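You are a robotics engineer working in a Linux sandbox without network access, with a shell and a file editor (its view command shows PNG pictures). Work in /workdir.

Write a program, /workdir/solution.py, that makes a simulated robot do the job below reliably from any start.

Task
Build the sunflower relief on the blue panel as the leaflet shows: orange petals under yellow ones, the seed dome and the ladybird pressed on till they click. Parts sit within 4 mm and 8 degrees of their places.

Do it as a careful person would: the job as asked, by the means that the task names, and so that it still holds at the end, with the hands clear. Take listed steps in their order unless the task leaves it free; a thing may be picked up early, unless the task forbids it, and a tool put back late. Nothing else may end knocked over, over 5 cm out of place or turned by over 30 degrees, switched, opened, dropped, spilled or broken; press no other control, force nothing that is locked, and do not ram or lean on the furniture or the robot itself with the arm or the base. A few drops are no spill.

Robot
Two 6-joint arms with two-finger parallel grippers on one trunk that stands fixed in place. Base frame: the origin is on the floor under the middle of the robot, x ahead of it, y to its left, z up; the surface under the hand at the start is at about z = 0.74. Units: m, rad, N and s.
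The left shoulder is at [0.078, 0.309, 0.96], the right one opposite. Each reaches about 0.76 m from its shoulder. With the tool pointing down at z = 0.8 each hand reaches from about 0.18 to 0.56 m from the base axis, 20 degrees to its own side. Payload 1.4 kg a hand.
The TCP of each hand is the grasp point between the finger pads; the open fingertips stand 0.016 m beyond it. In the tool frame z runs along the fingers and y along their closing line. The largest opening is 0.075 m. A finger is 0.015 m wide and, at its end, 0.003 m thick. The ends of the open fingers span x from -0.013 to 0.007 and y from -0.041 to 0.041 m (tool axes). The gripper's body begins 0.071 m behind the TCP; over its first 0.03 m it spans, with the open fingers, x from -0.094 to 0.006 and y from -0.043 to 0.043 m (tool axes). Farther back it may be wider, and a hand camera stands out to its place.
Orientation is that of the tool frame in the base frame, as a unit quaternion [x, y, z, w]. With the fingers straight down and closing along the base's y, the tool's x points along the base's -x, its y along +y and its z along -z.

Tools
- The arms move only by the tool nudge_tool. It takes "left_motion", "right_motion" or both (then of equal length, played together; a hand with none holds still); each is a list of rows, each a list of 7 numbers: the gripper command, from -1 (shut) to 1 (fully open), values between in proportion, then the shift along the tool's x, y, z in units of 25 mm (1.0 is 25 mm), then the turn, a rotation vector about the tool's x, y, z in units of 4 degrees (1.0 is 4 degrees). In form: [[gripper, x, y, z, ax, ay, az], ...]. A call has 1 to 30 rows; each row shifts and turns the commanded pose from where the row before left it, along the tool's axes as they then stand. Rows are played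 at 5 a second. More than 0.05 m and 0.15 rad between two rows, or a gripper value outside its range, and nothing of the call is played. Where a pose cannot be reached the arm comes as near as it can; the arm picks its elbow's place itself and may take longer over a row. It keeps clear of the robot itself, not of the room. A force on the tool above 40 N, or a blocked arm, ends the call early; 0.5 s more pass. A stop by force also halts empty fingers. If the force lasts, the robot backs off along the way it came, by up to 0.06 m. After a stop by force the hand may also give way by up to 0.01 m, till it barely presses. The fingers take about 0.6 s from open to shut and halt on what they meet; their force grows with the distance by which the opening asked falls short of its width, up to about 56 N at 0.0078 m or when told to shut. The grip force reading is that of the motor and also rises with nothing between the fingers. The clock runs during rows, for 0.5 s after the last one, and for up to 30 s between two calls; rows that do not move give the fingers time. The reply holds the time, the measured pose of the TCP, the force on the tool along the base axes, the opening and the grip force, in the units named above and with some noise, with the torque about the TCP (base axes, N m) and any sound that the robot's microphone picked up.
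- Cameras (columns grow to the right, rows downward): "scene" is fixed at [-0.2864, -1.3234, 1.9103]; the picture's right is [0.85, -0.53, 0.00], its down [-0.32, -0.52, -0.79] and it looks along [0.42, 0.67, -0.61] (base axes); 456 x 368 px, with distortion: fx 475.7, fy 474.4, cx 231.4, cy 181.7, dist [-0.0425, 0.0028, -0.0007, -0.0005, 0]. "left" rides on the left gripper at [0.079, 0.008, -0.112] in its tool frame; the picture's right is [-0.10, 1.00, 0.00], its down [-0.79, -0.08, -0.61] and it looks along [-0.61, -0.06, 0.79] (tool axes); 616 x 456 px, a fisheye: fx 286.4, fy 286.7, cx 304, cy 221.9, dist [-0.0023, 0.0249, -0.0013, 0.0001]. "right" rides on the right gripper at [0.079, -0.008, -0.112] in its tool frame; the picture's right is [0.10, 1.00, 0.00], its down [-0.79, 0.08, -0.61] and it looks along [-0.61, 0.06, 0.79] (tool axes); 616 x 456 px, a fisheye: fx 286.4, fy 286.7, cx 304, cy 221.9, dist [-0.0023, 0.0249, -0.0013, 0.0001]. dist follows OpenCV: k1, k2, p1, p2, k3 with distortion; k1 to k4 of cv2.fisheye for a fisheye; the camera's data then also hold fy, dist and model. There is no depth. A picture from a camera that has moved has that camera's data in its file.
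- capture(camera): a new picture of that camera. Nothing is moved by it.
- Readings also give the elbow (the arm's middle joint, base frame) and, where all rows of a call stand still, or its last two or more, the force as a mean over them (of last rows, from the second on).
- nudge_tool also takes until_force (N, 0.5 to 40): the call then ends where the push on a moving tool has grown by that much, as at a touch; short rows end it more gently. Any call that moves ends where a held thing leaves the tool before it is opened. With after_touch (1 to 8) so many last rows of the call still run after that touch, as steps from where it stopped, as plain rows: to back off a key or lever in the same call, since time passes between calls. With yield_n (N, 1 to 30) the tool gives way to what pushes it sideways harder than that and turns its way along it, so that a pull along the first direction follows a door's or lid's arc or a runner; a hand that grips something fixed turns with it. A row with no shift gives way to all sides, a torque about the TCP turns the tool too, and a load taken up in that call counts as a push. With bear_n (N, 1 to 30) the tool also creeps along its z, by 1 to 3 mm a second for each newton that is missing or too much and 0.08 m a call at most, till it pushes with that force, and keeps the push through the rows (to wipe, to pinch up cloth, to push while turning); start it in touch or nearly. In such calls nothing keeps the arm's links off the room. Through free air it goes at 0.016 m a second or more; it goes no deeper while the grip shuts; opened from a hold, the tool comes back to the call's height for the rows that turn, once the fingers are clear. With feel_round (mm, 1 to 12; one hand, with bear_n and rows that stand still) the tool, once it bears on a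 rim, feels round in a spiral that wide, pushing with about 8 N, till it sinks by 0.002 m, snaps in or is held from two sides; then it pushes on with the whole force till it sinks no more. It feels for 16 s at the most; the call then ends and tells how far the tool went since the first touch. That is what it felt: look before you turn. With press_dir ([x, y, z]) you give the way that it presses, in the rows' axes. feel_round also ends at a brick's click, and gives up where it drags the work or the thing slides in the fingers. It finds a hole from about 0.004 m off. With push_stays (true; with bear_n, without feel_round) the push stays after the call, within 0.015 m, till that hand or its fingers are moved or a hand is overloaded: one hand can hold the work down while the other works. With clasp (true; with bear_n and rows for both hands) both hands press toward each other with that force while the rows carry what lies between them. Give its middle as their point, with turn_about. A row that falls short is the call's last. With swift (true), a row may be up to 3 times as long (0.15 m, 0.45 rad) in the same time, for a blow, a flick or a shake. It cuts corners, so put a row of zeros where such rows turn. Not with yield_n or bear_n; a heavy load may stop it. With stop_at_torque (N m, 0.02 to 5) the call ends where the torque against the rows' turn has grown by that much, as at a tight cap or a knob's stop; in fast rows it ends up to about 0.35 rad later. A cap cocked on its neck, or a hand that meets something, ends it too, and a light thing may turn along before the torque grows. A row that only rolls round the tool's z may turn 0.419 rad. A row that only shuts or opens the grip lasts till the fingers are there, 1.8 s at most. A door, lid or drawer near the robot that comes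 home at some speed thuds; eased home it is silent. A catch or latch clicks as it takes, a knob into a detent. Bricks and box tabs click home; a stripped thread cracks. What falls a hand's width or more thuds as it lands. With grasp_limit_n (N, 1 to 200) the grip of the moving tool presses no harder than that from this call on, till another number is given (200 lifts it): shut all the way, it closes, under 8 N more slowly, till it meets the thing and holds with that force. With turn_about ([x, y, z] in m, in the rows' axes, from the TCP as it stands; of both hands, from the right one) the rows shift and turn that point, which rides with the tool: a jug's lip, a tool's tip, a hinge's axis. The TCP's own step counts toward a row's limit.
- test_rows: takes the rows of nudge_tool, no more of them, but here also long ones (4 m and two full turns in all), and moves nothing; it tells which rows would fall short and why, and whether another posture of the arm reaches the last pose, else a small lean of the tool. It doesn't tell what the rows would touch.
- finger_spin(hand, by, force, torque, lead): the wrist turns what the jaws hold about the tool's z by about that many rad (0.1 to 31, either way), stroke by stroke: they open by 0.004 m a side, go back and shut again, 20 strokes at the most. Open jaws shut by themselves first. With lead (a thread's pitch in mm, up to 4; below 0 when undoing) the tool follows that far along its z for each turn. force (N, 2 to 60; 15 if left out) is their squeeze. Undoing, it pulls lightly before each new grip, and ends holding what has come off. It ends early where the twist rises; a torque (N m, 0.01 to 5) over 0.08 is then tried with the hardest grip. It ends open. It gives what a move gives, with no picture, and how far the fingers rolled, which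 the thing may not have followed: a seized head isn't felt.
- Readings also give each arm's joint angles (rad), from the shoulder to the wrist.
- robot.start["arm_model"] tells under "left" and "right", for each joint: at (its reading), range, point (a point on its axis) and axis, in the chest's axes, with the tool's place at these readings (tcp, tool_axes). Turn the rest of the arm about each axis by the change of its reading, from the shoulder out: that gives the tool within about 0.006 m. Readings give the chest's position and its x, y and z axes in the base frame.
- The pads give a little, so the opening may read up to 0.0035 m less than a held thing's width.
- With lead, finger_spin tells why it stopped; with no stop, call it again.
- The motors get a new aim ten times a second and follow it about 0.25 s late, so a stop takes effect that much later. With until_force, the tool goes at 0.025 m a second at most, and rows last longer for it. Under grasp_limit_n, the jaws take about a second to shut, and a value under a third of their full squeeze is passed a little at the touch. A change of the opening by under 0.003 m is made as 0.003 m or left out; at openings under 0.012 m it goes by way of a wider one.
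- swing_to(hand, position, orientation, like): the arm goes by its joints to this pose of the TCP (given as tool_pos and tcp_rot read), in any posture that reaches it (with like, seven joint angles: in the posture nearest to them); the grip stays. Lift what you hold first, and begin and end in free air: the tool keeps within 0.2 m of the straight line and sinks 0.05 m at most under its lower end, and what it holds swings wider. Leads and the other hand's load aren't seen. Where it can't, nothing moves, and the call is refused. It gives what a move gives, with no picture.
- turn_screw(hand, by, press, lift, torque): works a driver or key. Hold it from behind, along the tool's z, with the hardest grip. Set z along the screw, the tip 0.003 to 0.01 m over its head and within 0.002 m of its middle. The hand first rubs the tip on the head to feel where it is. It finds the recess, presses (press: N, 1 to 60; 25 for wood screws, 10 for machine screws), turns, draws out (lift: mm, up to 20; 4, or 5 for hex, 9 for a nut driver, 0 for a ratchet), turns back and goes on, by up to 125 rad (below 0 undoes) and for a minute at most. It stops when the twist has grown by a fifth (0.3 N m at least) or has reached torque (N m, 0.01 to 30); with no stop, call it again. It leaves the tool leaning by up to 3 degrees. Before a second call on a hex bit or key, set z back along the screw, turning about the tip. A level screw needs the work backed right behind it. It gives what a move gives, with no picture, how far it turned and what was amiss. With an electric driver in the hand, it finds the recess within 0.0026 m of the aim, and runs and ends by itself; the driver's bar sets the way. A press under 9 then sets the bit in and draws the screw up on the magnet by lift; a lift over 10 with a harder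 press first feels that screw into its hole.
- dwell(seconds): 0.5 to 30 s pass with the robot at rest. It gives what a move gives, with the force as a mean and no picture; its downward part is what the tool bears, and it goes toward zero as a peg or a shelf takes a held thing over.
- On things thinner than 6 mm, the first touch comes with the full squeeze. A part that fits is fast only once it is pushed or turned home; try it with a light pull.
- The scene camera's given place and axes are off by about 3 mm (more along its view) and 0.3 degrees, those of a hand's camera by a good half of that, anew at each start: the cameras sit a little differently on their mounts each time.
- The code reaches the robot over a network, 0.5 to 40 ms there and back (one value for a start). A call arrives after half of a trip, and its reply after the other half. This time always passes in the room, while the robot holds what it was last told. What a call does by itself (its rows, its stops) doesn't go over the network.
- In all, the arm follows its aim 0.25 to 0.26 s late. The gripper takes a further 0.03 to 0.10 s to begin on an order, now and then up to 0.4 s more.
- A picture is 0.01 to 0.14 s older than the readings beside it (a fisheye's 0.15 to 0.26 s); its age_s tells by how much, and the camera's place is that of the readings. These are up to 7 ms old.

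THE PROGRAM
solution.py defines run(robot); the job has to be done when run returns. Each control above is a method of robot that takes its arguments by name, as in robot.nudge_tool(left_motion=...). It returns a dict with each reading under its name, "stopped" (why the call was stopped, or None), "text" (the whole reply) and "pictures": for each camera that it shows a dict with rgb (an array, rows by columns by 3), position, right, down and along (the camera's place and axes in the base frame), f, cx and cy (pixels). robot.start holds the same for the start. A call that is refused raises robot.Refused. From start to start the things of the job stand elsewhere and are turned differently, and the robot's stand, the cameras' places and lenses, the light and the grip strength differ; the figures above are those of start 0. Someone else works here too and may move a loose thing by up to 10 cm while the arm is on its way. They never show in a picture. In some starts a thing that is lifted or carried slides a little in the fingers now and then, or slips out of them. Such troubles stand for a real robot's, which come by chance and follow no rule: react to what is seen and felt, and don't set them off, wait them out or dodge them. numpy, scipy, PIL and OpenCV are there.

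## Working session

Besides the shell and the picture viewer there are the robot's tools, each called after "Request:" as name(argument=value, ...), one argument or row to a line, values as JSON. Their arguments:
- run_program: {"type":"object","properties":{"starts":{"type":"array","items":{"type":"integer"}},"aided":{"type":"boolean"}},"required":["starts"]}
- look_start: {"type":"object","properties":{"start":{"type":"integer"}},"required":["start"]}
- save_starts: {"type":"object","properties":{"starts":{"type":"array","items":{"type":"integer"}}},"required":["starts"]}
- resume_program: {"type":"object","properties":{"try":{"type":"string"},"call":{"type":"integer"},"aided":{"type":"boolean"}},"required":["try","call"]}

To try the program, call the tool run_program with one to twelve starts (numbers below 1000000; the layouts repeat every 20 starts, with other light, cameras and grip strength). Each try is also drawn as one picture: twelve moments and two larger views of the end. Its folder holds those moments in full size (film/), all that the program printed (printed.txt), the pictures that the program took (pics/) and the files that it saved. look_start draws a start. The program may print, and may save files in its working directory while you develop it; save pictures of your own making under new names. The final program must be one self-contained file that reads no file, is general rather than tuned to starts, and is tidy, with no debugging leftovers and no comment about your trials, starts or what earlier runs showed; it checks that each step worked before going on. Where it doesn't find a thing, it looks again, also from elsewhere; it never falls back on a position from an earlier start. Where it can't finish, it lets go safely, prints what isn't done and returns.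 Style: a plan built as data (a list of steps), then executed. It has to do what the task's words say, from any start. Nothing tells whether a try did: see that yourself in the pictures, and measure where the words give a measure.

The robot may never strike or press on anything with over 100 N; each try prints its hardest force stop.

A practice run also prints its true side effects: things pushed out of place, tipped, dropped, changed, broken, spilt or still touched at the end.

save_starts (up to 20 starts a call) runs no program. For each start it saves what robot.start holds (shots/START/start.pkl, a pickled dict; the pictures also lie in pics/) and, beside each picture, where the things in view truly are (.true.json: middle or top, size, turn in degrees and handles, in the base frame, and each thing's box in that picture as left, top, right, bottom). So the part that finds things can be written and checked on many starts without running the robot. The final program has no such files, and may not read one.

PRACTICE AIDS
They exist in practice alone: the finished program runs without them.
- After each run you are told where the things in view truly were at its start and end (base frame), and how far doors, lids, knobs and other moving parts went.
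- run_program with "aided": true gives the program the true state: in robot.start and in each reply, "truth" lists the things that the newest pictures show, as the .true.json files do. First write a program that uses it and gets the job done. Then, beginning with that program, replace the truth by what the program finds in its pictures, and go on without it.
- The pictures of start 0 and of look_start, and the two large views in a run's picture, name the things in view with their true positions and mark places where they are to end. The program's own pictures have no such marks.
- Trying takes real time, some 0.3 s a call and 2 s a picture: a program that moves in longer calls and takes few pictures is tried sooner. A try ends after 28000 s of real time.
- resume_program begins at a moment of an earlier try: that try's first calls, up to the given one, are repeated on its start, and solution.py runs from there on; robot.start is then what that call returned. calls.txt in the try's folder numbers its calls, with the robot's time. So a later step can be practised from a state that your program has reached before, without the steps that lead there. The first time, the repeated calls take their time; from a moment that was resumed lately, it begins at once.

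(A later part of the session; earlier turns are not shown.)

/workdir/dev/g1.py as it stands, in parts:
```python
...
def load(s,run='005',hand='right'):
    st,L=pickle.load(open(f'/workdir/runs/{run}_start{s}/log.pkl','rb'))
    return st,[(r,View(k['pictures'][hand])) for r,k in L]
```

```bash
cd /workdir; cat dev/g1.py; cat dev/small.py
```

```text
"""model-based edge fitting, mm"""
import numpy as np, cv2, pickle, sys, time
from scipy.spatial import ConvexHull
from scipy.spatial.transform import Rotation
from scipy.optimize import least_squares
np.set_printoptions(precision=2,suppress=True,linewidth=170)
def frame(rot=np.eye(3), pos=(0, 0, 0)):
    m = np.eye(4); m[:3, :3], m[:3, 3] = rot, pos
    return m
def turn(v): return cv2.Rodrigues(np.array(v, float))[0]
def rotvec(rot): return Rotation.from_matrix(rot).as_rotvec()
def inv(m): return frame(m[:3, :3].T, -m[:3, :3].T @ m[:3, 3])
def apply(m, pts): return np.asarray(pts) @ m[:3, :3].T + m[:3, 3]
def flat(x, y, z, deg=0.0): return frame(turn([0, 0, np.radians(deg)]), [x, y, z])
def twist(v): return frame(turn(v[3:]), v[:3])
def untwist(m): return np.r_[m[:3, 3], rotvec(m[:3, :3])]
def unit(v): return v / (np.linalg.norm(v, axis=-1, keepdims=True) + 1e-12)

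class View:
    def __init__(self, pic):
        self.rgb = pic['rgb'].astype(np.float32)
        self.f, self.c, self.k = np.array([pic['f'], pic['fy']]), np.array([pic['cx'], pic['cy']]), pic['dist']
        self.read = frame(Rotation.from_matrix(np.c_[pic['right'], pic['down'], pic['along']]).as_matrix(), np.array(pic['position']) * 1e3)
        m=np.ones(self.rgb.shape[:2],np.uint8)
        v,u=np.mgrid[:456,:616]; m[np.hypot(u-pic['cx'],v-pic['cy'])>318]=0; m[:3]=0;m[:,:3]=0;m[:,-3:]=0;m[-3:]=0
        self.round=m.copy()
        cv2.fillPoly(m,[np.array([[222,165],[242,165],[232,295],[362,300],[362,178],[385,178],[485,300],[430,456],[170,456],[105,300]])],0)
        self.free=m.astype(np.float32)
    def bend(self, th):
        t = th * th
        return 1 + t * (self.k[0] + t * (self.k[1] + t * (self.k[2] + t * self.k[3])))
    def project(self, p):
        r = np.hypot(p[..., 0], p[..., 1]) + 1e-9
        th = np.minimum(np.arctan2(r, p[..., 2]), 1.8)
        return p[..., :2] * (th * self.bend(th) / r)[..., None] * self.f + self.c
    def rays(self, uv):
        xy = (uv - self.c) / self.f
        th = r = np.linalg.norm(xy, axis=-1) + 1e-9
        for _ in range(5): th = r / self.bend(th)
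        return np.concatenate([xy * (np.sin(th) / r)[..., None], np.cos(th)[..., None]], -1)
def sample(im, uv, how=cv2.INTER_CUBIC):
    return cv2.remap(im, uv.astype(np.float32), None, how, borderMode=cv2.BORDER_CONSTANT)

NAMES=['table','blue','wood','orange','yellow','green','ring','dome','red','black']
TINT=np.array([(70,66,60),(130,180,215),(185,145,80),(225,115,30),(235,190,25),(72,140,30),(135,82,28),(48,26,18),(200,25,20),(20,20,20)],float)
TINT/=TINT.sum(1,keepdims=True)
TABLE,BLUE,WOOD,ORANGE,YELLOW,GREEN,RING,DOME,RED,BLACK=range(10)
class Solid:
    def __init__(self, points, colour):
        self.points, self.colour = np.asarray(points, float), colour
        self.planes = np.unique(ConvexHull(self.points).equations.round(4), axis=0)
        self.centre = (self.points.min(0) + self.points.max(0)) / 2
        self.radius = np.linalg.norm(self.points - self.centre, axis=1).max()
    def depth(self, eye, rays):
        out = np.full(len(rays), np.inf)
        to = self.centre - eye
        near = np.flatnonzero(to @ to - (rays @ to) ** 2 < self.radius ** 2)
        slope = rays[near] @ self.planes[:, :3].T
        t = -(self.planes[:, :3] @ eye + self.planes[:, 3]) / np.where(slope == 0, 1e-12, slope)
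        enter, leave = np.where(slope < 0, t, 0).max(1), np.where(slope >= 0, t, np.inf).min(1)
        out[near] = np.where(enter < leave, enter, np.inf)
        return out
    def rim(self, eye):
        d = self.points - eye
        axis = unit(self.centre - eye)
        e1 = unit(np.cross(axis, [.3, .9, .1])); e2=np.cross(axis, e1)
        g = (d @ np.c_[e1, e2]) / np.maximum(d @ axis, 1e-3)[:, None]
        return cv2.convexHull((g*1000).astype(np.float32), returnPoints=False)[:, 0]
def cast(scene, rays):
    """scene: list of (pose in camera, solids)"""
    best, colour = np.full(len(rays), np.inf), np.zeros(len(rays), int)
    for pose, solids in scene:
        eye, local = inv(pose)[:3, 3], rays @ pose[:3, :3]
        for s in solids:
            d = s.depth(eye, local)
            colour[d < best] = s.colour
            best = np.minimum(best, d)
    return best, colour
def along(path, eye, step):
    """samples along a polyline, evenly spaced as seen from the eye: segment index, fraction"""
    d = unit(path - eye)
    length = np.linalg.norm(np.diff(d, axis=0), axis=1) + 1e-9
    s = np.r_[0, np.cumsum(length)]
    t = np.arange(step / 2, s[-1], step)
    i = np.searchsorted(s, t) - 1
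    return i, (t - s[i]) / length[i]
def normals(view, pose, X, D):
    uv = view.project(apply(pose, X))
    t = unit(view.project(apply(pose, X + .05 * D)) - uv)
    return uv, np.c_[t[:, 1], -t[:, 0]]
def step_edges(view, uv, n, a, b, reach):
    """a: colour class on the -n side, b on the +n side"""
    o = np.arange(-reach - 3.5, reach + 3.51, .5)
    at = uv[:, None] + o[None, :, None] * n[:, None]
    p = sample(view.rgb, at); free = sample(view.free, at, cv2.INTER_NEAREST)
    tint = (p + 3) / (p + 3).sum(-1, keepdims=True)
    want = TINT[a] - TINT[b]
    f = np.einsum('ntc,nc->nt', tint, want / ((want ** 2).sum(1, keepdims=True)+1e-9))
    da=np.linalg.norm(tint-TINT[a][:,None],axis=-1); db=np.linalg.norm(tint-TINT[b][:,None],axis=-1)
    m=len(o)-14; r=np.arange(len(uv))
    score = (f[:, 3:3+m] + f[:, 5:5+m] - f[:, 9:9+m] - f[:, 11:11+m]) / 2 * free[:, 3:3+m] * free[:, 11:11+m]
    j = (score * (1 - .3 * (o[7:-7] / reach) ** 2)).argmax(1)
    win = p[r[:, None], j[:, None] + np.arange(15)]
    jump = win[:, 1:4].mean(1) - win[:, 11:14].mean(1)
    prof = np.einsum('ntc,nc->nt', win, unit(jump))
    g = prof[:, :-2] - prof[:, 2:]
    g = g[:, :-2] + 2*g[:, 1:-1] + g[:, 2:]
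    k = g[:, 1:-1].argmax(1) + 1
    l, c, h = g[r, k - 1], g[r, k], g[r, k + 1]
    off = o[j + k + 2] + .25 * (l - h) / np.minimum(l - 2 * c + h, -1e-6)
    ok = (score[r, j] > .3) & (c >= l) & (c >= h) & (np.linalg.norm(jump, axis=1) > 10)
    return off, ok
def dark_lines(view, uv, n, reach):
    o = np.arange(-reach - 2.5, reach + 2.51, .5)
    t = np.c_[-n[:, 1], n[:, 0]]
    at = uv[:, None] + o[None, :, None] * n[:, None]
    p = np.log(sum(sample(view.rgb, at + s * t[:, None])[...,1:].sum(-1) for s in (-1, 0, 1)).clip(0) + 20)
    p = p[:, :-2] + 2*p[:, 1:-1] + p[:, 2:]
    g = (p[:, :-8] + p[:, 8:]) / 8 - p[:, 4:-4]/4
    side = (np.minimum(p[:, :-8], p[:, 8:]) - p[:, 4:-4])/4
    r = np.arange(len(uv)); k = side[:, 1:-1].argmax(1) + 1
    k = np.clip(k + np.stack([g[r, k + d] for d in (-1, 0, 1)]).argmax(0) - 1, 1, g.shape[1] - 2)
    l, c, h = g[r, k - 1], g[r, k], g[r, k + 1]
    off = o[k + 5] + .25 * (l - h) / np.minimum(l - 2 * c + h, -1e-9)
    ok = (side[r, k] > .02) & (c >= l) & (c >= h) & (sample(view.free, at, cv2.INTER_NEAREST).min(1) > 0)
    return off, ok
def sides(view, scene, pose, X, uv, n, gap=2.5):
    """colour classes left and right of each sample, and whether it is a clean visible edge"""
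    o = np.array([-gap, -.3, .3, gap])
    d, c = cast(scene, view.rays(uv[:, None] + o[None, :, None] * n[:, None]).reshape(-1, 3))
    d, c = d.reshape(-1, 4), c.reshape(-1, 4)
    far = np.linalg.norm(apply(pose, X), axis=1)
    seen = (d[:, 1:3].max(1) > far - 1.) & (c[:, 0] == c[:, 1]) & (c[:, 2] == c[:, 3])
    return c[:, 1], c[:, 2], seen
def ring_of(half):
    h = np.array(half, float)
    return np.vstack([h * [1, -1], h[::-1][h[::-1, 1] > 0]])
def lift(xy, z): return np.c_[xy, np.full(len(xy), z)]
def rect(x, y): return np.array([[x, y], [-x, y], [-x, -y], [x, -y]]) / 2
def circle(d, n=20):
    a = np.arange(n) * 2 * np.pi / n
    return np.c_[np.cos(a), np.sin(a)] * d / 2
def load(s,run='005',hand='right'):
    st,L=pickle.load(open(f'/workdir/runs/{run}_start{s}/log.pkl','rb'))
    return st,[(r,View(k['pictures'][hand])) for r,k in L]
from cal5 import *
from armcal import tool
par,poses=pickle.load(open('cal5.pkl','rb'))
S,lines,edge=model(par); sol=[Solid(s,WOOD) for s in S]; base=[Solid(np.vstack([edge,edge-[0,0,.05]]),BLUE)]
def fit(v,M,reaches):
  for reach in reaches:
    eye=inv(M)[:3,3]; X=[];D=[];K=[]
    for k,P in [(0,s.points[s.rim(eye)]) for s in sol]+[(1,l) for l in lines]+[(2,edge)]:
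        P=np.vstack([P,P[:1]]); a,f=along(P,eye,(2 if k==0 else 4)/286); X.append(P[a]+f[:,None]*(P[a+1]-P[a])); D.append(unit(P[a+1]-P[a])); K.append(np.full(len(a),k))
    X,D,K=map(np.concatenate,(X,D,K)); uv,n=normals(v,M,X,D); a,b,seen=sides(v,[(M,sol+base)],M,X,uv,n)
    off,ok=step_edges(v,uv,n,a,b,reach); o2,ok2=dark_lines(v,uv,n,reach)
    off=np.where(K==1,o2,off); ok=seen&np.where(K==1,ok2&(a==BLUE)&(b==BLUE),ok&(a!=b)&((a==BLUE)|(b==BLUE)))
    X,uv,n,off=[z[ok] for z in (X,uv,n,off)]
    gX=np.stack([((v.project(apply(M,X+.01*e))-uv)*n).sum(1)/.01 for e in np.eye(3)],1); Jp=np.c_[gX,np.cross(X,gX)]; e=off
    for sc in (reach/2,reach/4,max(.25,reach/8)):
        w=1/(1+(e/sc)**2); A=Jp.T@(Jp*w[:,None])+np.diag([.01]*3+[100]*3); d=np.linalg.solve(A,Jp.T@(w*off)); e=off-Jp@d
    M=M@twist(d)
  return M
if __name__=='__main__':
  L=pickle.load(open('../runs/004_start6/log.pkl','rb')); M=None
  st,L5=load(6); Ts=[]
  for j,(tag,r) in enumerate(L):
    if tag!='cap': continue
    v=View(r['pictures']['right']); T=tool(L[j-1][1]); mount=inv(T)@v.read
    if M is None:
        i=11; M=inv(v.read)@L5[i][1].read@poses[6,i]; M=fit(v,M,[10,6,4,3]); m0=mount
    M=fit(v,M,[6,3,2]); Tt=inv(M)@inv(m0)
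    if not Ts: T0,Tt0=T,Tt
    Ts.append(1); a=untwist(inv(T0)@T); b=untwist(inv(Tt0)@Tt)
    print(L[j-2][0][:10].ljust(10),a[:3],b[:3],'diff',(b-a)[:3],np.degrees(b-a)[3:])
  st,L=pickle.load(open('../runs/007_start5/log.pkl','rb')); st5,L5=load(5); M=None
  for r,k in L[9:]:
    v=View(k['pictures']['right']); T=tool(r); mount=inv(T)@v.read
    v.free=v.round.astype(np.float32); cv2.fillPoly(v.free,[np.array([[295,175],[315,175],[440,300],[440,456],[180,456],[180,300]])],0)
    if M is None: i=5; M=inv(v.read)@L5[i][1].read@poses[5,i]; M=fit(v,M,[15,10,6,4,3]); m0=mount; T0=T; Tt0=inv(M)@inv(m0)
    else: M=inv(v.read)@pr@M
    pr=v.read; M=fit(v,M,[6,3,2]); Tt=inv(M)@inv(m0);a=untwist(inv(T0)@T); b=untwist(inv(Tt0)@Tt)
    print(r['right_mean force'][2],a[:3],'diff',(b-a)[:3],np.degrees(b-a)[3:],'tip',apply(Tt,[[6.5,0,16],[-5,0,16]]).ravel())
```

```bash
cd /workdir; cat dev/cal5.py; cat dev/armcal.py; cat dev/cal1.py; cat up.py
```

```text
from g1 import *
par=dict(cx=50.1,cy=0,px=310,py=220,th=8,tr=23,tl=9.5,tw=3,tz=7.5,tc=.7,tch=1,yz=16.5,r0=28,r1=63,rw=6.5,rz=9,pd=10,pz=38,pc=1.8,pch=2.5,
  l1x=-124.2,l1y=26.5,l1a=80,l2x=-111.6,l2y=-25.5,l2a=-76,ll=10,lw=3,lz=7,s1x=-132.6,s1y=2.1,s2x=-33.5,s2y=-2.1,sd=4,sz=7,sc=.7,sch=1,bx=-48,by=-75,bd=5,bz=7,bc=.7,bch=1.,
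  b1=0,b2=0,s0=-149.3,s1=-16.8,sa=2.9,sw=12.8)
PET=np.array([(13,4.25),(40,13.55),(52,15.4),(64,14.6),(75,11),(85,6.3),(93.5,0)],float)
LEAF=np.array([(-13,5),(-7,13),(4,19.4),(17.5,21),(31,18.5),(45.5,11.5),(60.5,0)],float)
for i,(a,b) in enumerate(PET): par[f'P{i}a']=a; par[f'P{i}b']=b
for i,(a,b) in enumerate(LEAF): par[f'L{i}a']=a; par[f'L{i}b']=b
def model(p):
    g=type('o',(),p)
    def tab(l,w,z): return np.vstack([lift(rect(l,w),0),lift(rect(l,w),z-g.tch),lift(rect(l-2*g.tcl,w-2*g.tc),z)])
    def pin(d,z,c,h): return np.vstack([lift(circle(d),0),lift(circle(d),z-h),lift(circle(d-2*c),z)])
    S=[]; C=flat(g.cx,g.cy,0)
    for k in range(6):
        S.append(apply(C@flat(0,0,0,30+60*k)@flat(g.tr,0,0),tab(g.tl,g.tw,g.tz)))
        S.append(apply(C@flat(0,0,0,60*k)@flat(g.tr,0,0),tab(g.tl,g.tw,g.yz)))
        r=rect(g.r1-g.r0,g.rw); S.append(apply(C@flat(0,0,0,60*k)@flat((g.r0+g.r1)/2,0,0),np.vstack([lift(r,0),lift(r,g.rz)])))
    S.append(apply(C,pin(g.pd,g.pz,g.pc,g.pch)))
    L1,L2=flat(g.l1x,g.l1y,0,g.l1a),flat(g.l2x,g.l2y,0,g.l2a)
    S+=[apply(L1,tab(g.ll,g.lw,g.lz)),apply(L2,tab(g.ll,g.lw,g.lz))]
    S+=[apply(flat(g.s1x,g.s1y,0),pin(g.sd,g.sz,g.sc,g.sch)),apply(flat(g.s2x,g.s2y,0),pin(g.sd,g.sz,g.sc,g.sch)),apply(flat(g.bx,g.by,0),pin(g.bd,g.bz,g.bc,g.bch))]
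    pet=np.array([(p[f'P{i}a'],p[f'P{i}b']) for i in range(7)]); leaf=np.array([(p[f'L{i}a'],p[f'L{i}b']) for i in range(7)])
    rg=lambda h: np.vstack([h*[1,-1],h[::-1][1:]])
    lines=[apply(C@flat(0,0,0,30+60*k),lift(rg(pet),0)) for k in range(6)]+[apply(L,lift(rg(leaf),0)) for L in (L1,L2)]
    t=np.linspace(0,1,17); x=g.s0+t*(g.s1-g.s0); c=g.sa*np.sin(2*np.pi*t); lines.append(lift(np.vstack([np.c_[x,c-g.sw/2],np.c_[x,c+g.sw/2][::-1]]),0))
    return S,lines,lift(rect(g.px,g.py),0)
def allpts(p):
    S,l,e=model(p); return np.vstack(S+l+[e])
if __name__=='__main__':
  try: par,poses=pickle.load(open('cal5.pkl','rb'))
  except Exception:
    poses=pickle.load(open('poses1.pkl','rb'))
    for M in poses.values(): M[:3,3]*=1000
  data={s:load(s)[1] for s in [16,8,5,6]}
  fixed=['px','py','th','P6b','L6b','r0']
  for it,reach in enumerate(eval(sys.argv[1])):
    S,lines,edge=model(par); sol=[Solid(s,WOOD) for s in S]; base=[Solid(np.vstack([edge,edge-[0,0,.05]]),BLUE)]
    V=allpts(par); st=np.cumsum([0]+[len(a) for a in S+lines+[edge]])
    keys=[k for k in par if k not in fixed]; dV=np.stack([(allpts({**par,k:par[k]+.01})-V)/.01 for k in keys],-1)
    H=np.eye(len(keys))*3; G=np.zeros(len(keys)); stats=[]
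    for s,L in data.items():
      for i,(r,v) in enumerate(L):
        M=poses[s,i]; eye=inv(M)[:3,3]; I=[];Jx=[];Fr=[];K=[]
        for m in range(len(st)-1):
            idx=st[m]+(sol[m].rim(eye) if m<len(S) else np.arange(st[m+1]-st[m])); idx=np.r_[idx,idx[0]]
            a,f=along(V[idx],eye,(2 if m<len(S) else 4)/286); I.append(idx[a]);Jx.append(idx[a+1]);Fr.append(f);K.append(np.full(len(a),0 if m<len(S) else 1 if m<len(st)-2 else 2))
        I,Jx,Fr,K=map(np.concatenate,(I,Jx,Fr,K)); X=V[I]+Fr[:,None]*(V[Jx]-V[I]); D=unit(V[Jx]-V[I])
        uv,n=normals(v,M,X,D); a,b,seen=sides(v,[(M,sol+base)],M,X,uv,n)
        off,ok=step_edges(v,uv,n,a,b,reach); o2,ok2=dark_lines(v,uv,n,reach)
        off=np.where(K==1,o2,off); ok=seen&np.where(K==1,ok2&(a==BLUE)&(b==BLUE),ok&(a!=b)&((a==BLUE)|(b==BLUE)))
        I,Jx,Fr,K,X,uv,n,off,a=[z[ok] for z in (I,Jx,Fr,K,X,uv,n,off,a)]
        gX=np.stack([((v.project(apply(M,X+.01*e))-uv)*n).sum(1)/.01 for e in np.eye(3)],1)
        Jp=np.c_[gX,np.cross(X,gX)]
        Jk=np.einsum('nc,nck->nk',gX,dV[I]*(1-Fr)[:,None,None]+dV[Jx]*Fr[:,None,None])
        sg=np.where(a==BLUE,1,-1); Jk[:,keys.index('b1')]=sg*(K==0); Jk[:,keys.index('b2')]=sg*(K==2)
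        res=off-Jk[:,keys.index('b1')]*par['b1']-Jk[:,keys.index('b2')]*par['b2']; e=res.copy()
        for sc in (reach/2,reach/4,max(.25,reach/8)):
            w=1/(1+(e/sc)**2); A=Jp.T@(Jp*w[:,None])+np.diag([.01]*3+[100]*3); d=np.linalg.solve(A,Jp.T@(w*res)); e=res-Jp@d
        poses[s,i]=M@twist(d); B=Jp.T@(Jk*w[:,None]); H+=Jk.T@(Jk*w[:,None])-B.T@np.linalg.solve(A,B); G+=Jk.T@(w*e)
        stats.append([np.median(abs(e[K==k])) if (K==k).any() else np.nan for k in range(3)]+[(K==k).sum() for k in range(3)])
    d=np.linalg.solve(H,G)
    for k,x in zip(keys,d): par[k]+=x
    print(it,np.nanmean(stats,0),abs(d).max())
  print({k:round(float(v),2) for k,v in par.items()})
  pickle.dump((par,poses),open('cal5.pkl','wb'))
from g1 import *
par,poses=pickle.load(open('cal5.pkl','rb'))
import json
def chain(m,q):
    M=np.eye(4);out=[]
    for a,p,q0,qi in zip(m['axis'],m['point'],m['at'],q):
        p=np.array(p)*1e3+[0,0,960]; out.append((M[:3,:3]@a,apply(M,p)))
        R=turn(np.array(a)*(qi-q0)); M=M@frame(R,p-R@p)
    del out[2]
    return np.array([o[0] for o in out]),np.array([o[1] for o in out])
def tool(r,h='right'): return frame(Rotation.from_quat(r[h+'_tcp_rot']).as_matrix(),np.array(r[h+'_tool_pos'])*1e3)
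if __name__=='__main__':
  for s in [16,8,5,6]:
    st,L=load(s); tr=[t for t in st['truth'] if 'panel' in t['name']][0]
    P0=flat(tr['centre'][0]*1e3,tr['centre'][1]*1e3,752,tr['yaw']+90)
    m=st['arm_model']['right']; rows=[]
    for i,(r,v) in enumerate(L):
        ax,pt=chain(m,r['right_joint angles']); Tl=tool(r)
        C=P0@inv(poses[s,i]); E=untwist(inv(v.read)@C)
        Rc=v.read[:3,:3]; J=np.c_[np.cross(ax,v.read[:3,3]-pt)@Rc,ax@Rc].T
        com=apply(Tl,[-30,0,-110]); g=np.array([0,0,-9.8e-3])
        masses=[(1.0,(pt[1]+pt[2])/2,2),(1.0,(pt[2]+pt[3])/2,3),(.4,pt[3],3),(.4,pt[4],4),(1.,com,6)]
        tau=np.array([sum(ms*ax[j]@np.cross(c-pt[j],g) for ms,c,n in masses if j<n) for j in range(6)])
        Pj=np.array([np.r_[e@Rc,0,0,0] for e in np.eye(3)]+[np.r_[np.cross([0,0,1],v.read[:3,3]-P0[:3,3])@Rc,Rc[2]]]).T
        rows.append((E,J,tau,Pj,np.delete(r['right_joint angles'],2)))
    W=np.r_[1,1,1,150,150,150]
    for name in ['off','off+sag','off+sag+sign','off+sag+gain','off+sag+sign+gain']:
        A=[];b=[]
        for E,J,tau,Pj,q in rows:
            cols=[J,np.eye(6),Pj]; sg=[.03]*6+[2]*3+[.004]*3+[.5,.5,.3,.01]
            if 'sag' in name: cols.append(J*tau); sg+=[.01]*6
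            if 'sign' in name: cols.append(J*np.tanh(tau/.05)); sg+=[.01]*6
            if 'gain' in name: cols.append(J*(q-[.2,.6,1.7,.8,1.57,0])); sg+=[.01]*6
            A.append(np.hstack(cols)*W[:,None]); b.append(E*W)
        A=np.vstack(A);b=np.concatenate(b); x=np.linalg.solve(A.T@A+np.diag(.25/np.array(sg)**2),A.T@b); e=(b-A@x).reshape(-1,6)/W
        print(s,name,e[:,:3].std(0),np.degrees(e[:,3:].std(0)),'| off',np.degrees(x[:6]),'mount',x[6:9],np.degrees(x[9:12]),'|',np.degrees(x[16:]))
from vis0 import *
X,D=poly_samples([[.155,.11,0],[-.155,.11,0],[-.155,-.11,0],[.155,-.11,0]],0.004)
out={}
for s in [16,6,8,5]:
    st,P,L=load(s)
    for i,(r,p) in enumerate(L):
        im=cv2.GaussianBlur(p['rgb'].astype(np.float32),(0,0),.7); ok=okmask(p)
        ch=np.clip((im[...,2]-im[...,0])/(im.sum(-1)+15)/0.1,0,1)*np.clip((im[...,2]-.9*im[...,1])/3+.5,0,1)
        M0=inv(campose(p))@P; M=M0.copy()
        for R in [45,30,20,10,5,3,3]:
            uv=proj(p,tf(M,X)); t=proj(p,tf(M,X+D*1e-4))-uv; t/=np.linalg.norm(t,axis=1)[:,None]; n=np.c_[-t[:,1],t[:,0]]
            o=np.arange(-R-2,R+2.01,.5); U=uv[:,None]+o[None,:,None]*n[:,None]
            f=samp(ch if R>5 else im[...,2],U); k=samp(ok.astype(np.float32),U)
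            g=(f[:,:-4]-f[:,4:])*(k[:,:-4]>.99)*(k[:,4:]>.99); j=g.argmax(1); a=np.arange(len(g)); jj=np.clip(j,1,g.shape[1]-2)
            good=(g[a,j]>(.3 if R>5 else 10))&(j==jj)&(k[:,len(o)//2]>.99)
            off=o[2+jj]+.25*(g[a,jj-1]-g[a,jj+1])/(g[a,jj-1]-2*g[a,jj]+g[a,jj+1]-1e-9)
            Z=(uv+off[:,None]*n)[good]
            def res(v):
                Mn=ex(v)@M; E=Mn@inv(M0)
                return np.r_[((proj(p,tf(Mn,X[good]))-Z)*n[good]).sum(1),E[:3,3]/0.01*R/3,Ro.from_matrix(E[:3,:3]).as_rotvec()/0.05*R/3]
            q=least_squares(res,np.zeros(6),loss='cauchy',f_scale=R/5,x_scale=.01); M=ex(q.x)@M
        E=inv(M0)@M; C=P@inv(M); C0=campose(p)
        print(s,i,good.sum(),'%.2f'%np.median(abs(q.fun)),(C[:3,3]-C0[:3,3])*1e3,np.degrees(Ro.from_matrix(C[:3,:3]@C0[:3,:3].T).as_rotvec())) if s in(16,) or i%5==0 else 0
        out[s,i]=M
pickle.dump(out,open('/workdir/dev/poses1.pkl','wb'))
import sys,cv2,numpy as np
# up.py out scale [rot] files...
out,sc,rot=sys.argv[1],float(sys.argv[2]),int(sys.argv[3])
ims=[]
for f in sys.argv[4:]:
    crop=None
    if ':' in f: f,c=f.split(':'); crop=[int(x) for x in c.split(',')]
    im=cv2.imread(f)
    if crop: im=im[crop[1]:crop[3],crop[0]:crop[2]]
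    if rot: im=im[::-1,::-1]
    ims.append(cv2.resize(im,None,fx=sc,fy=sc,interpolation=cv2.INTER_CUBIC))
n=2 if len(ims)<=4 else 3
if len(ims)==1:n=1
while len(ims)%n: ims.append(ims[0]*0)
cv2.imwrite(out,np.vstack([np.hstack(ims[i:i+n]) for i in range(0,len(ims),n)]))
```

```bash
cd /workdir; cat solution.py; ls shots/0 shots/0/pics; cat shots/0/pics/*right*.true.json | head -c 3000; ls v
```

```text
import numpy as np, time, pickle
from scipy.spatial.transform import Rotation as Ro
def T(R=np.eye(3),p=(0,0,0)):
    M=np.eye(4);M[:3,:3]=R;M[:3,3]=p;return M
def rv(v): return Ro.from_rotvec(v).as_matrix()
def inv(M): return T(M[:3,:3].T,-M[:3,:3].T@M[:3,3])
DOWN=np.array([[-1,0,0],[0,1,0],[0,0,-1.]])
def ori(yaw=0,pitch=0,roll=0):
    return rv([0,0,np.radians(yaw)])@rv([np.radians(roll),0,0])@rv([0,-np.radians(pitch),0])@DOWN
LO=np.array([-2.58,-1.536,0.035,-1.536,0.035,-2.059]);HI=np.array([3.02,2.059,3.054,1.536,3.107,2.059])
def ik(hand,M):
    s=1 if hand=='right' else -1
    R=M[:3,:3];W=M[:3,3]-0.044*R[:,0]-0.1663*R[:,2]-np.array([0.06,-0.3*s,0.96])
    az=np.arctan2(W[1],W[0]);Z=rv([0,0,-az]);R=Z@R;W=Z@W
    z=R[:,2];side=np.arcsin(z[1]);p=np.arctan2(z[0],-z[2])
    r=W[0]-0.074*np.sin(p)-0.02;h=W[2]+0.074*np.cos(p)
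    a,b=0.264,np.hypot(.245,.06);d=np.hypot(r,h)
    c=(d*d-a*a-b*b)/(2*a*b)
    if abs(c)>1: return None
    e=np.arccos(c)
    q2=np.arctan2(r,h)-np.arctan2(b*np.sin(e),a+b*np.cos(e))
    q3=e+np.arctan2(.06,.245)
    q4=np.pi-p-q2-q3
    R0=rv([0,-p,0])@rv([side,0,0])@DOWN
    x=R0.T@R[:,0]
    q=np.array([s*az,q2,q3,q4,np.pi/2-s*side,s*np.arctan2(x[1],x[0])])
    return q
def margin(hand,M):
    q=ik(hand,M)
    if q is None: return -1
    return min((q-LO).min(),(HI-q).min(),q[2]-0.24)
class Arm:
    def __init__(s,robot,hand):
        s.robot=robot;s.hand=hand;s.r=robot.start;s.cmd=s.pose();s.grip=1
    def pose(s): return T(Ro.from_quat(s.r[s.hand+'_tcp_rot']).as_matrix(),s.r[s.hand+'_tool_pos'])
    def rows(s,A,B,step=0.03,turn=0.14):
        w=Ro.from_matrix(A[:3,:3].T@B[:3,:3]).as_rotvec()
        n=max(1,int(np.ceil(max(np.linalg.norm(B[:3,3]-A[:3,3])/step,np.linalg.norm(w)/turn))))
        out=[];P=A
        for i in range(1,n+1):
            Q=T(A[:3,:3]@rv(w*i/n),A[:3,3]+(B[:3,3]-A[:3,3])*i/n);D=inv(P)@Q;P=Q
            out.append([float(s.grip),*map(float,D[:3,3]/0.025),*map(float,np.degrees(Ro.from_matrix(D[:3,:3]).as_rotvec())/4)])
        return out
    def line(s,*Ms,step=0.03,**kw):
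        rows=[]
        for M in Ms: rows+=s.rows(s.cmd,M,step); s.cmd=M
        for i in range(0,len(rows),30):
            s.r=s.robot.nudge_tool(**{s.hand+'_motion':rows[i:i+30]},**kw)
            if s.r['stopped']: print('stopped',s.r['stopped']); break
        return s.r
    def swing(s,M):
        s.r=s.robot.swing_to(hand=s.hand,position=list(map(float,M[:3,3])),orientation=list(map(float,Ro.from_matrix(M[:3,:3]).as_quat())));s.cmd=M
    def look(s):
        s.r=s.robot.dwell(seconds=.5)
        return s.r,s.robot.capture(camera=s.hand)
def run(robot):
    log=[]; 
    tr=[t for t in robot.start['truth'] if 'panel' in t['name']][0]
    c=np.array(tr['centre'])
    A=Arm(robot,'right');B=Arm(robot,'left')
    B.swing(T(ori(),[0.25,0.35,0.95]))
    A.swing(T(ori(),[c[0]-0.08,c[1]+0.02,0.84]))
    for g in [1,.6,.2,-.2,-.6,-1]:
        A.grip=g; A.line(A.cmd); log.append(A.look()); print(g,A.r['right_width'],A.r['right_grasp_force'],A.r['time'])
    A.grip=0; A.line(A.cmd)
    for ya in (0,80):
      A.swing(T(ori(ya),[0.35,-0.05,0.86]))
      for yaw,p in [(-90,(0.35,0.06,0.93)),(-90,(0.35,0.04,0.91)),(-80,(0.33,0.02,0.91))]:
        try:
            B.swing(T(ori(yaw,40),p)); log.append(B.look())
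        except Exception as e: print(e)
      B.swing(T(ori(),[0.25,0.35,0.95]))
    B.swing(T(ori(),[0.25,0.35,0.95]))
    A.grip=-1
    A.swing(T(ori(),[c[0]-0.05,c[1]+0.07,0.83]))
    A.line(T(ori(),[c[0]-0.05,c[1]+0.07,0.79]))
    def show(t): 
        r=A.r; print(t,r['time'],r['stopped'],(A.cmd[:3,3]*1e3).round(1),(np.array(r['right_tool_pos'])*1e3).round(1),r.get('right_mean force',r['right_ft_force']),r['right_torque'])
    for k in range(16):
        M=A.cmd.copy();M[2,3]-=0.003;A.line(M); log.append(A.look()); show(k)
        if A.r['right_mean force'][2]>25: break
    for k in range(5):
        M=A.cmd.copy();M[1,3]+=0.002;A.line(M); log.append(A.look()); show('y')
    A.line(T(ori(),[c[0]-0.05,c[1]+0.07,0.79])); show('up')
    A.line(T(ori(),[c[0]-0.05,c[1]+0.07,0.74]),step=.003,until_force=4); show('until');print(A.r['text']); log.append(A.look()); show('dw')
    A.r=robot.nudge_tool(right_motion=[[-1,0,0,0,0,0,0]]*10,bear_n=10); print(A.r['text']); log.append(A.look()); show('dw')
    A.r=robot.nudge_tool(right_motion=[[-1,0,0,-1,0,0,0]]); show('up25')
    pickle.dump((robot.start,log),open('log.pkl','wb'))
shots/0:
pics
start.pkl

shots/0/pics:
000_left.json
000_left.png
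000_left.true.json
000_right.json
000_right.png
000_right.true.json
000_scene.json
000_scene.png
000_scene.true.json
{"time_s": 0.0, "things": [{"name": "blue relief panel", "centre": [0.495, -0.189, 0.763], "size": [0.22, 0.31, 0.046], "yaw": -93.0, "tilt": 0, "foot_top_z": [0.74, 0.786], "box": [214, 93, 405, 293]}, {"name": "orange petal", "centre": [0.571, -0.015, 0.744], "size": [0.08, 0.031, 0.009], "yaw": -85.0, "tilt": 0, "foot_top_z": [0.74, 0.749]}, {"name": "orange petal", "centre": [0.681, 0.234, 0.744], "size": [0.08, 0.031, 0.009], "yaw": -175.0, "tilt": 0, "foot_top_z": [0.74, 0.749], "box": [467, 287, 481, 307]}, {"name": "orange petal", "centre": [0.562, 0.208, 0.744], "size": [0.08, 0.031, 0.009], "yaw": -59.0, "tilt": 0, "foot_top_z": [0.74, 0.749], "box": [473, 252, 508, 270]}, {"name": "orange petal", "centre": [0.371, 0.104, 0.745], "size": [0.08, 0.031, 0.009], "yaw": 8.0, "tilt": 0, "foot_top_z": [0.74, 0.749], "box": [484, 138, 512, 191]}, {"name": "orange petal", "centre": [0.67, 0.022, 0.744], "size": [0.08, 0.031, 0.009], "yaw": 17.0, "tilt": 0, "foot_top_z": [0.74, 0.749]}, {"name": "orange petal", "centre": [0.758, 0.113, 0.744], "size": [0.08, 0.031, 0.009], "yaw": -81.0, "tilt": 0, "foot_top_z": [0.74, 0.749]}, {"name": "yellow petal", "centre": [0.37, 0.037, 0.745], "size": [0.08, 0.031, 0.009], "yaw": 159.0, "tilt": 0, "foot_top_z": [0.74, 0.749], "box": [443, 130, 487, 183]}, {"name": "yellow petal", "centre": [0.379, 0.194, 0.744], "size": [0.08, 0.031, 0.009], "yaw": 105.0, "tilt": 0, "foot_top_z": [0.74, 0.749], "box": [512, 168, 549, 190]}, {"name": "yellow petal", "centre": [0.467, 0.017, 0.744], "size": [0.08, 0.031, 0.009], "yaw": -119.0, "tilt": 0, "foot_top_z": [0.74, 0.749], "box": [414, 198, 447, 227]}, {"name": "yellow petal",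 "centre": [0.498, 0.102, 0.745], "size": [0.08, 0.031, 0.009], "yaw": 17.0, "tilt": 0, "foot_top_z": [0.74, 0.749], "box": [455, 211, 473, 251]}, {"name": "yellow petal", "centre": [0.467, 0.22, 0.744], "size": [0.08, 0.031, 0.009], "yaw": -159.0, "tilt": 0, "foot_top_z": [0.74, 0.749], "box": [510, 204, 526, 241]}, {"name": "green leaf", "centre": [0.364, -0.4, 0.744], "size": [0.073, 0.042, 0.009], "yaw": -18.0, "tilt": 0, "foot_top_z": [0.74, 0.749], "box": [119, 85, 158, 144]}, {"name": "green leaf", "centre": [0.419, -0.52, 0.744], "size": [0.073, 0.042, 0.009], "yaw": 102.0, "tilt": 0, "foot_top_z": [0.74, 0.749], "box": [56, 137, 95, 171]}, {"name": "flower stem", "centre": [0.54, -0.346, 0.744], "size": [0.019, 0.132, 0.008], "yaw": -86.0, "tilt": 0, "foot_top_z": [0.74, 0.749], "box": [175, 192, 192, 223]}, {"name": "seed ring", "centre": [0.659, -0.501, 0.744], "size": [0.058, 0.058, 0.008], "yaw": 119.0, "tilt": 0, "foot_top_z": [0.74, 0.748], "box": [108, 258, 135, 284]}]}a.png
b.png
d16_0.png
d16_1.png
d16_10.png
d16_11.png
d16_12.png
d16_13.png
d16_14.png
d16_15.png
d16_16.png
d16_17.png
d16_18.png
d16_19.png
d16_2.png
d16_20.png
d16_21.png
d16_22.png
d16_23.png
d16_24.png
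d16_25.png
d16_26.png
d16_27.png
d16_28.png
d16_29.png
d16_3.png
d16_30.png
d16_31.png
d16_32.png
d16_33.png
d16_34.png
d16_35.png
d16_36.png
d16_37.png
d16_38.png
d16_39.png
d16_4.png
d16_40.png
d16_41.png
d16_5.png
d16_6.png
d16_7.png
d16_8.png
d16_9.png
d5_0.png
d5_1.png
d5_10.png
d5_11.png
d5_12.png
d5_13.png
d5_14.png
d5_15.png
d5_16.png
d5_17.png
d5_18.png
d5_19.png
d5_2.png
d5_20.png
d5_21.png
d5_22.png
d5_23.png
d5_24.png
d5_25.png
d5_26.png
d5_27.png
d5_28.png
d5_29.png
d5_3.png
d5_30.png
d5_31.png
d5_32.png
d5_33.png
d5_34.png
d5_35.png
d5_36.png
d5_37.png
d5_38.png
d5_39.png
d5_4.png
d5_40.png
d5_5.png
d5_6.png
d5_7.png
d5_8.png
d5_9.png
d8_0.png
d8_1.png
d8_10.png
d8_11.png
d8_12.png
d8_13.png
d8_14.png
d8_15.png
d8_16.png
d8_17.png
d8_18.png
d8_19.png
d8_2.png
d8_20.png
d8_21.png
d8_22.png
d8_23.png
d8_24.png
d8_25.png
d8_26.png
d8_27.png
d8_28.png
d8_29.png
d8_3.png
d8_30.png
d8_31.png
d8_32.png
d8_33.png
d8_34.png
d8_35.png
d8_36.png
d8_37.png
d8_38.png
d8_39.png
d8_4.png
d8_40.png
d8_5.png
d8_6.png
d8_7.png
d8_8.png
d8_9.png
e0.png
e1.png
e10.png
e11.png
e12.png
e13.png
e14.png
e15.png
e16.png
e17.png
e18.png
e19.png
e2.png
e20.png
e21.png
e22.png
e23.png
e24.png
e25.png
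e26.png
e27.png
e28.png
e29.png
e3.png
e30.png
e31.png
e4.png
e5.png
e6.png
e7.png
e8.png
e9.png
m_left0.png
m_left1.png
m_right0.png
m_right1.png
m_scene.png
```

View /workdir/start0/pics/000_right.png

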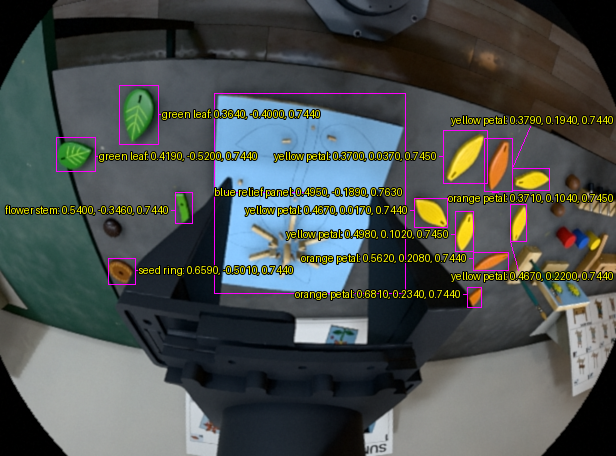

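View /workdir/start0/pics/000_scene.png

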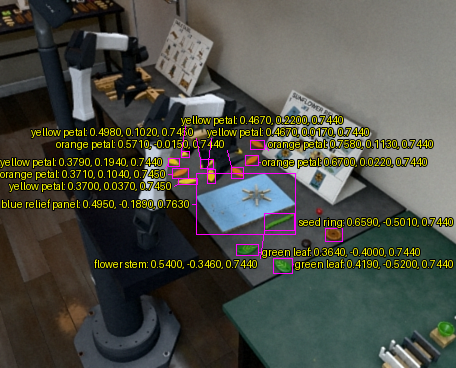

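```bash
cd /workdir; ls runs/003_start6/pics; python up.py v/a.png 1.3 1 runs/003_start6/pics/006_right.png runs/003_start6/pics/008_right.png runs/003_start6/pics/010_right.png runs/003_start6/pics/013_right.png; cat dev/parts1.py; cat runs/007_start5/printed.txt | tail -30
```

```text
000_left.json
000_left.png
000_right.json
000_right.png
000_scene.json
000_scene.png
006_right.json
006_right.png
008_right.json
008_right.png
010_right.json
010_right.png
013_right.json
013_right.png
015_right.json
015_right.png
017_right.json
017_right.png
019_right.json
019_right.png
021_right.json
021_right.png
from g1 import *
par,poses=pickle.load(open('cal5.pkl','rb'))
tiles=[]
def tile(v,M,w=(45,25),sc=7):
    gx,gy=np.meshgrid(np.arange(-w[0],w[0],1/sc),np.arange(w[1],-w[1],-1/sc)); return np.clip(sample(v.rgb,v.project(apply(M,np.stack([gx,gy,0*gx],-1))))*1.3,0,255).astype(np.uint8)[...,::-1].copy()
best={}
for s in [16,8,5,6]:
    st,L=load(s); tr=[t for t in st['truth'] if 'panel' in t['name']][0]
    P0=flat(tr['centre'][0]*1e3,tr['centre'][1]*1e3,752,tr['yaw']+90)
    for t in st['truth']:
        if 'panel' in t['name']: continue
        for i,(r,v) in enumerate(L):
            M=poses[s,i]@inv(P0)@flat(t['centre'][0]*1e3,t['centre'][1]*1e3,749,t['yaw']+90*('stem' in t['name']))
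            uv=v.project(apply(M,lift(rect(t['size'][0]*1e3 if 'stem' not in t['name'] else 130,25),0)))
            if sample(v.free,uv[None],0).min()>0: best.setdefault(t['name'],[]).append((np.linalg.norm(M[:3,3])**2/abs(inv(M)[2,3]),s,i,M,v))
for k,b in best.items():
    b.sort(key=lambda x:x[0]); print(k,[(round(x[0]),x[1],x[2]) for x in b[:4]])
rows=[np.hstack([tile(x[4],x[3]) for x in best[k][:3]]) for k in ['yellow petal','orange petal','green leaf']]
rows.append(np.hstack([tile(x[4],x[3],(67.5,15)) for x in best['flower stem'][:2]]))
cv2.imwrite('../v/a.png',np.vstack(rows))
right_elbow: [0.211, -0.236, 1.1809]
right joints allow a turn about the tool's z of: [1.571, -2.618]
chest position: [0.0001, 0.0002, 0.9598]
chest axes: [[1.0, 0.0, 0.0], [0.0, 1.0, 0.0], [0.0, 0.0, 1.0]]
stopped in row 9 (right hand): the force on the tool changed by as much as was asked; the commanded pose now lies on the row's line, as far along as the tool got
dw 67.7 None [ 339. -164.  740.] [ 339.  -165.4  770.4] [-0.21, 0.18, -0.29] [-0.03, -0.02, 0.02]
time: 70.2
left_tool_pos: [0.2508, 0.3499, 0.9489]
left_tcp_rot: [0.003, 1.0, -0.001, 0.001]
left_ft_force: [-0.2, 0.8, 0.4]
left_mean force: [-0.05, -0.01, -0.01]
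left_torque: [0.01, -0.02, 0.03]
left_width: 0.0749
left_grasp_force: 0.1
left_joint angles: [-0.209, -0.115, 0.0, 2.058, 1.199, 1.569, -0.215]
left_elbow: [0.0499, 0.298, 1.2221]
right_tool_pos: [0.3412, -0.164, 0.7669]
right_tcp_rot: [0.0, 1.0, -0.004, 0.006]
right_ft_force: [-1.7, -1.4, 12.5]
right_mean force: [-1.13, -0.58, 8.6]
right_torque: [-0.03, -0.02, 0.01]
right_width: 0.0
right_grasp_force: 45.8
right_joint angles: [0.401, 0.586, 0.0, 1.976, 0.571, 1.581, 0.401]
right_elbow: [0.2129, -0.2349, 1.1803]
right joints allow a turn about the tool's z of: [1.571, -2.618]
chest position: [0.0, 0.0002, 0.9598]
chest axes: [[1.0, 0.0, 0.0001], [0.0, 1.0, 0.0], [-0.0001, 0.0, 1.0]]
dw 71.2 None [ 339. -164.  740.] [ 341.1 -163.8  767. ] [-1.91, -1.22, 11.0] [-0.06, -0.01, -0.03]
up25 72.0 None [ 339. -164.  740.] [ 335.1 -166.9  772.2] [3.2, 1.7, -2.4] [0.01, -0.02, -0.01]
```

View /workdir/v/a.png

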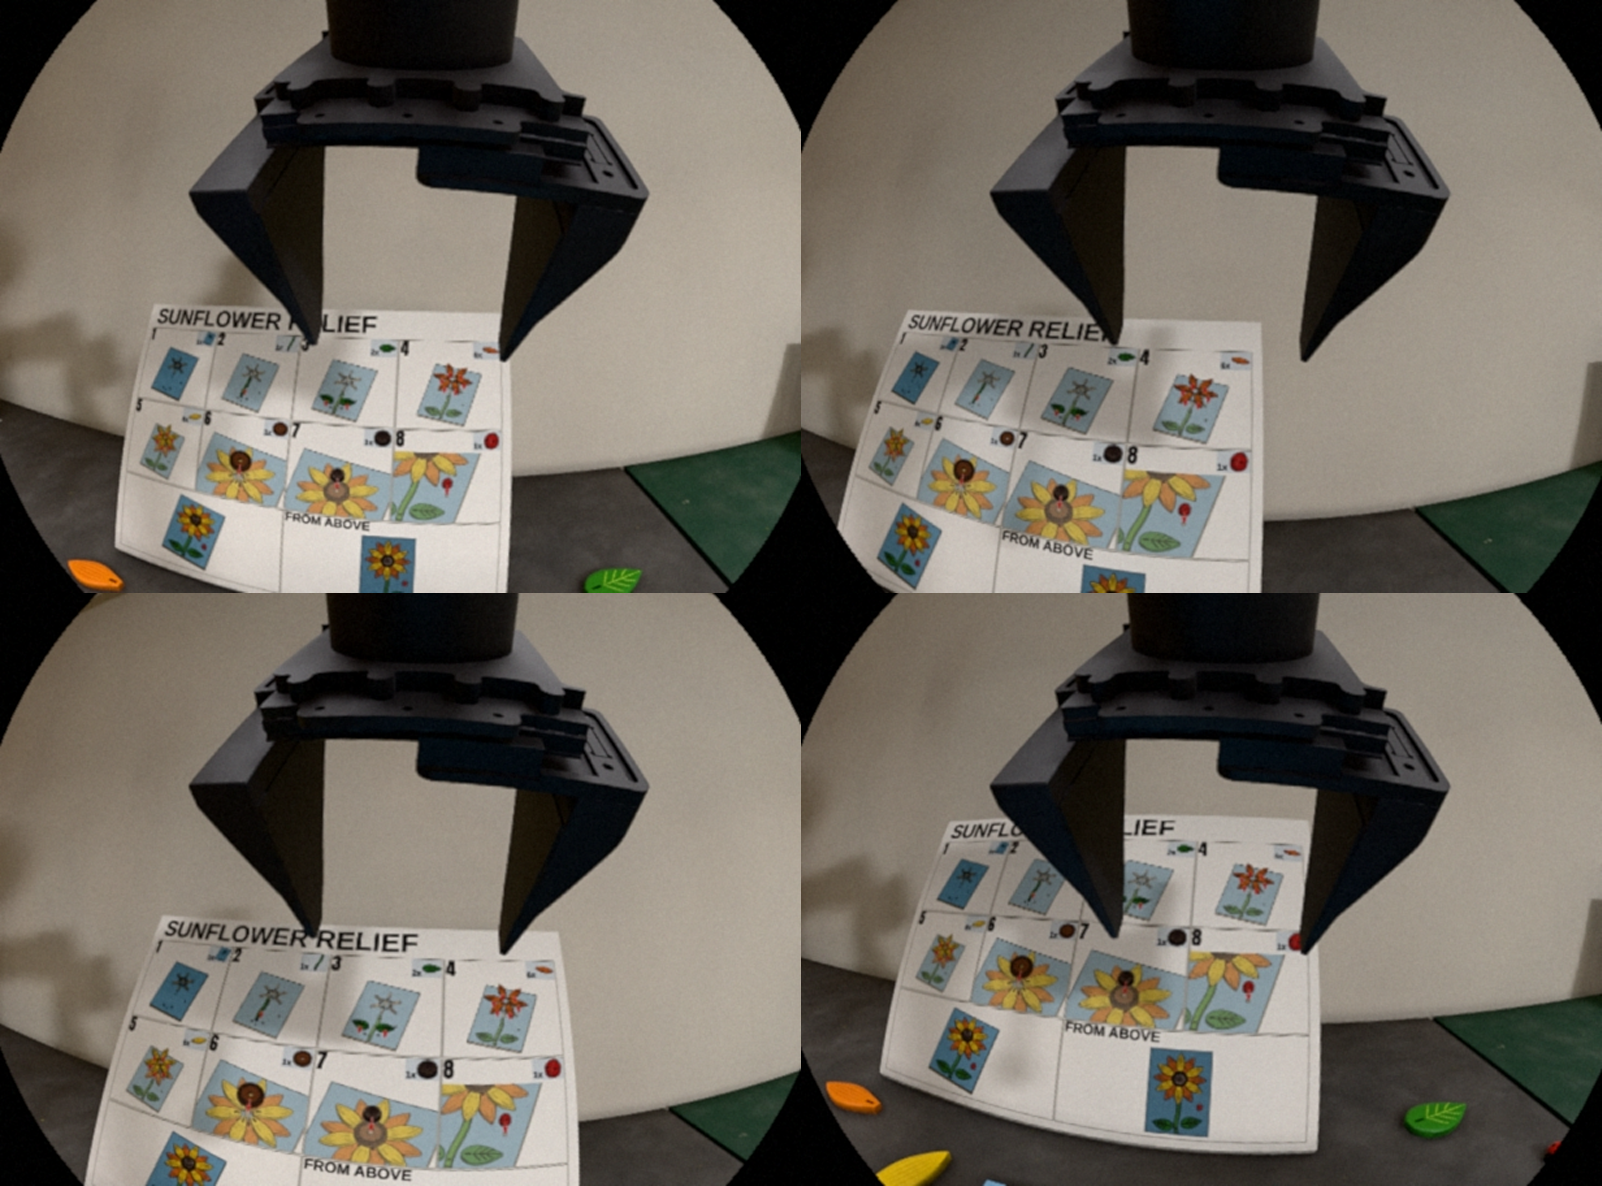

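```bash
cd /workdir; ls runs/007_start5/pics | head -30; python - <<'E'
import pickle,cv2,numpy as np
st,L=pickle.load(open('runs/007_start5/log.pkl','rb'))
t=[]
for i in (0,2,3,5):
    im=L[i][1]['pictures']['right']['rgb'][150:330,130:490].astype(np.float32)
    im=(255*(im/255)**.6).astype(np.uint8)
    t.append(cv2.resize(im,None,fx=2.2,fy=2.2,interpolation=cv2.INTER_CUBIC)[...,::-1]); print(L[i][0]['right_width'])
cv2.imwrite('v/a.png',np.vstack([np.hstack(t[:2]),np.hstack(t[2:])]))
t=[]
for i in (6,7,8):
    p=L[i][1]['pictures']
    if 'left' in p:
        im=p['left']['rgb'][::-1,::-1].astype(np.float32);im=(255*(im/255)**.6).astype(np.uint8); t.append(im[...,::-1])
cv2.imwrite('v/b.png',np.hstack(t))
E
```

```text
000_left.json
000_left.png
000_right.json
000_right.png
000_scene.json
000_scene.png
005_right.json
005_right.png
009_right.json
009_right.png
012_right.json
012_right.png
015_right.json
015_right.png
019_right.json
019_right.png
022_right.json
022_right.png
028_left.json
028_left.png
031_left.json
031_left.png
034_left.json
034_left.png
048_right.json
048_right.png
051_right.json
051_right.png
054_right.json
054_right.png
0.0749
0.0449
0.03
0.0
```

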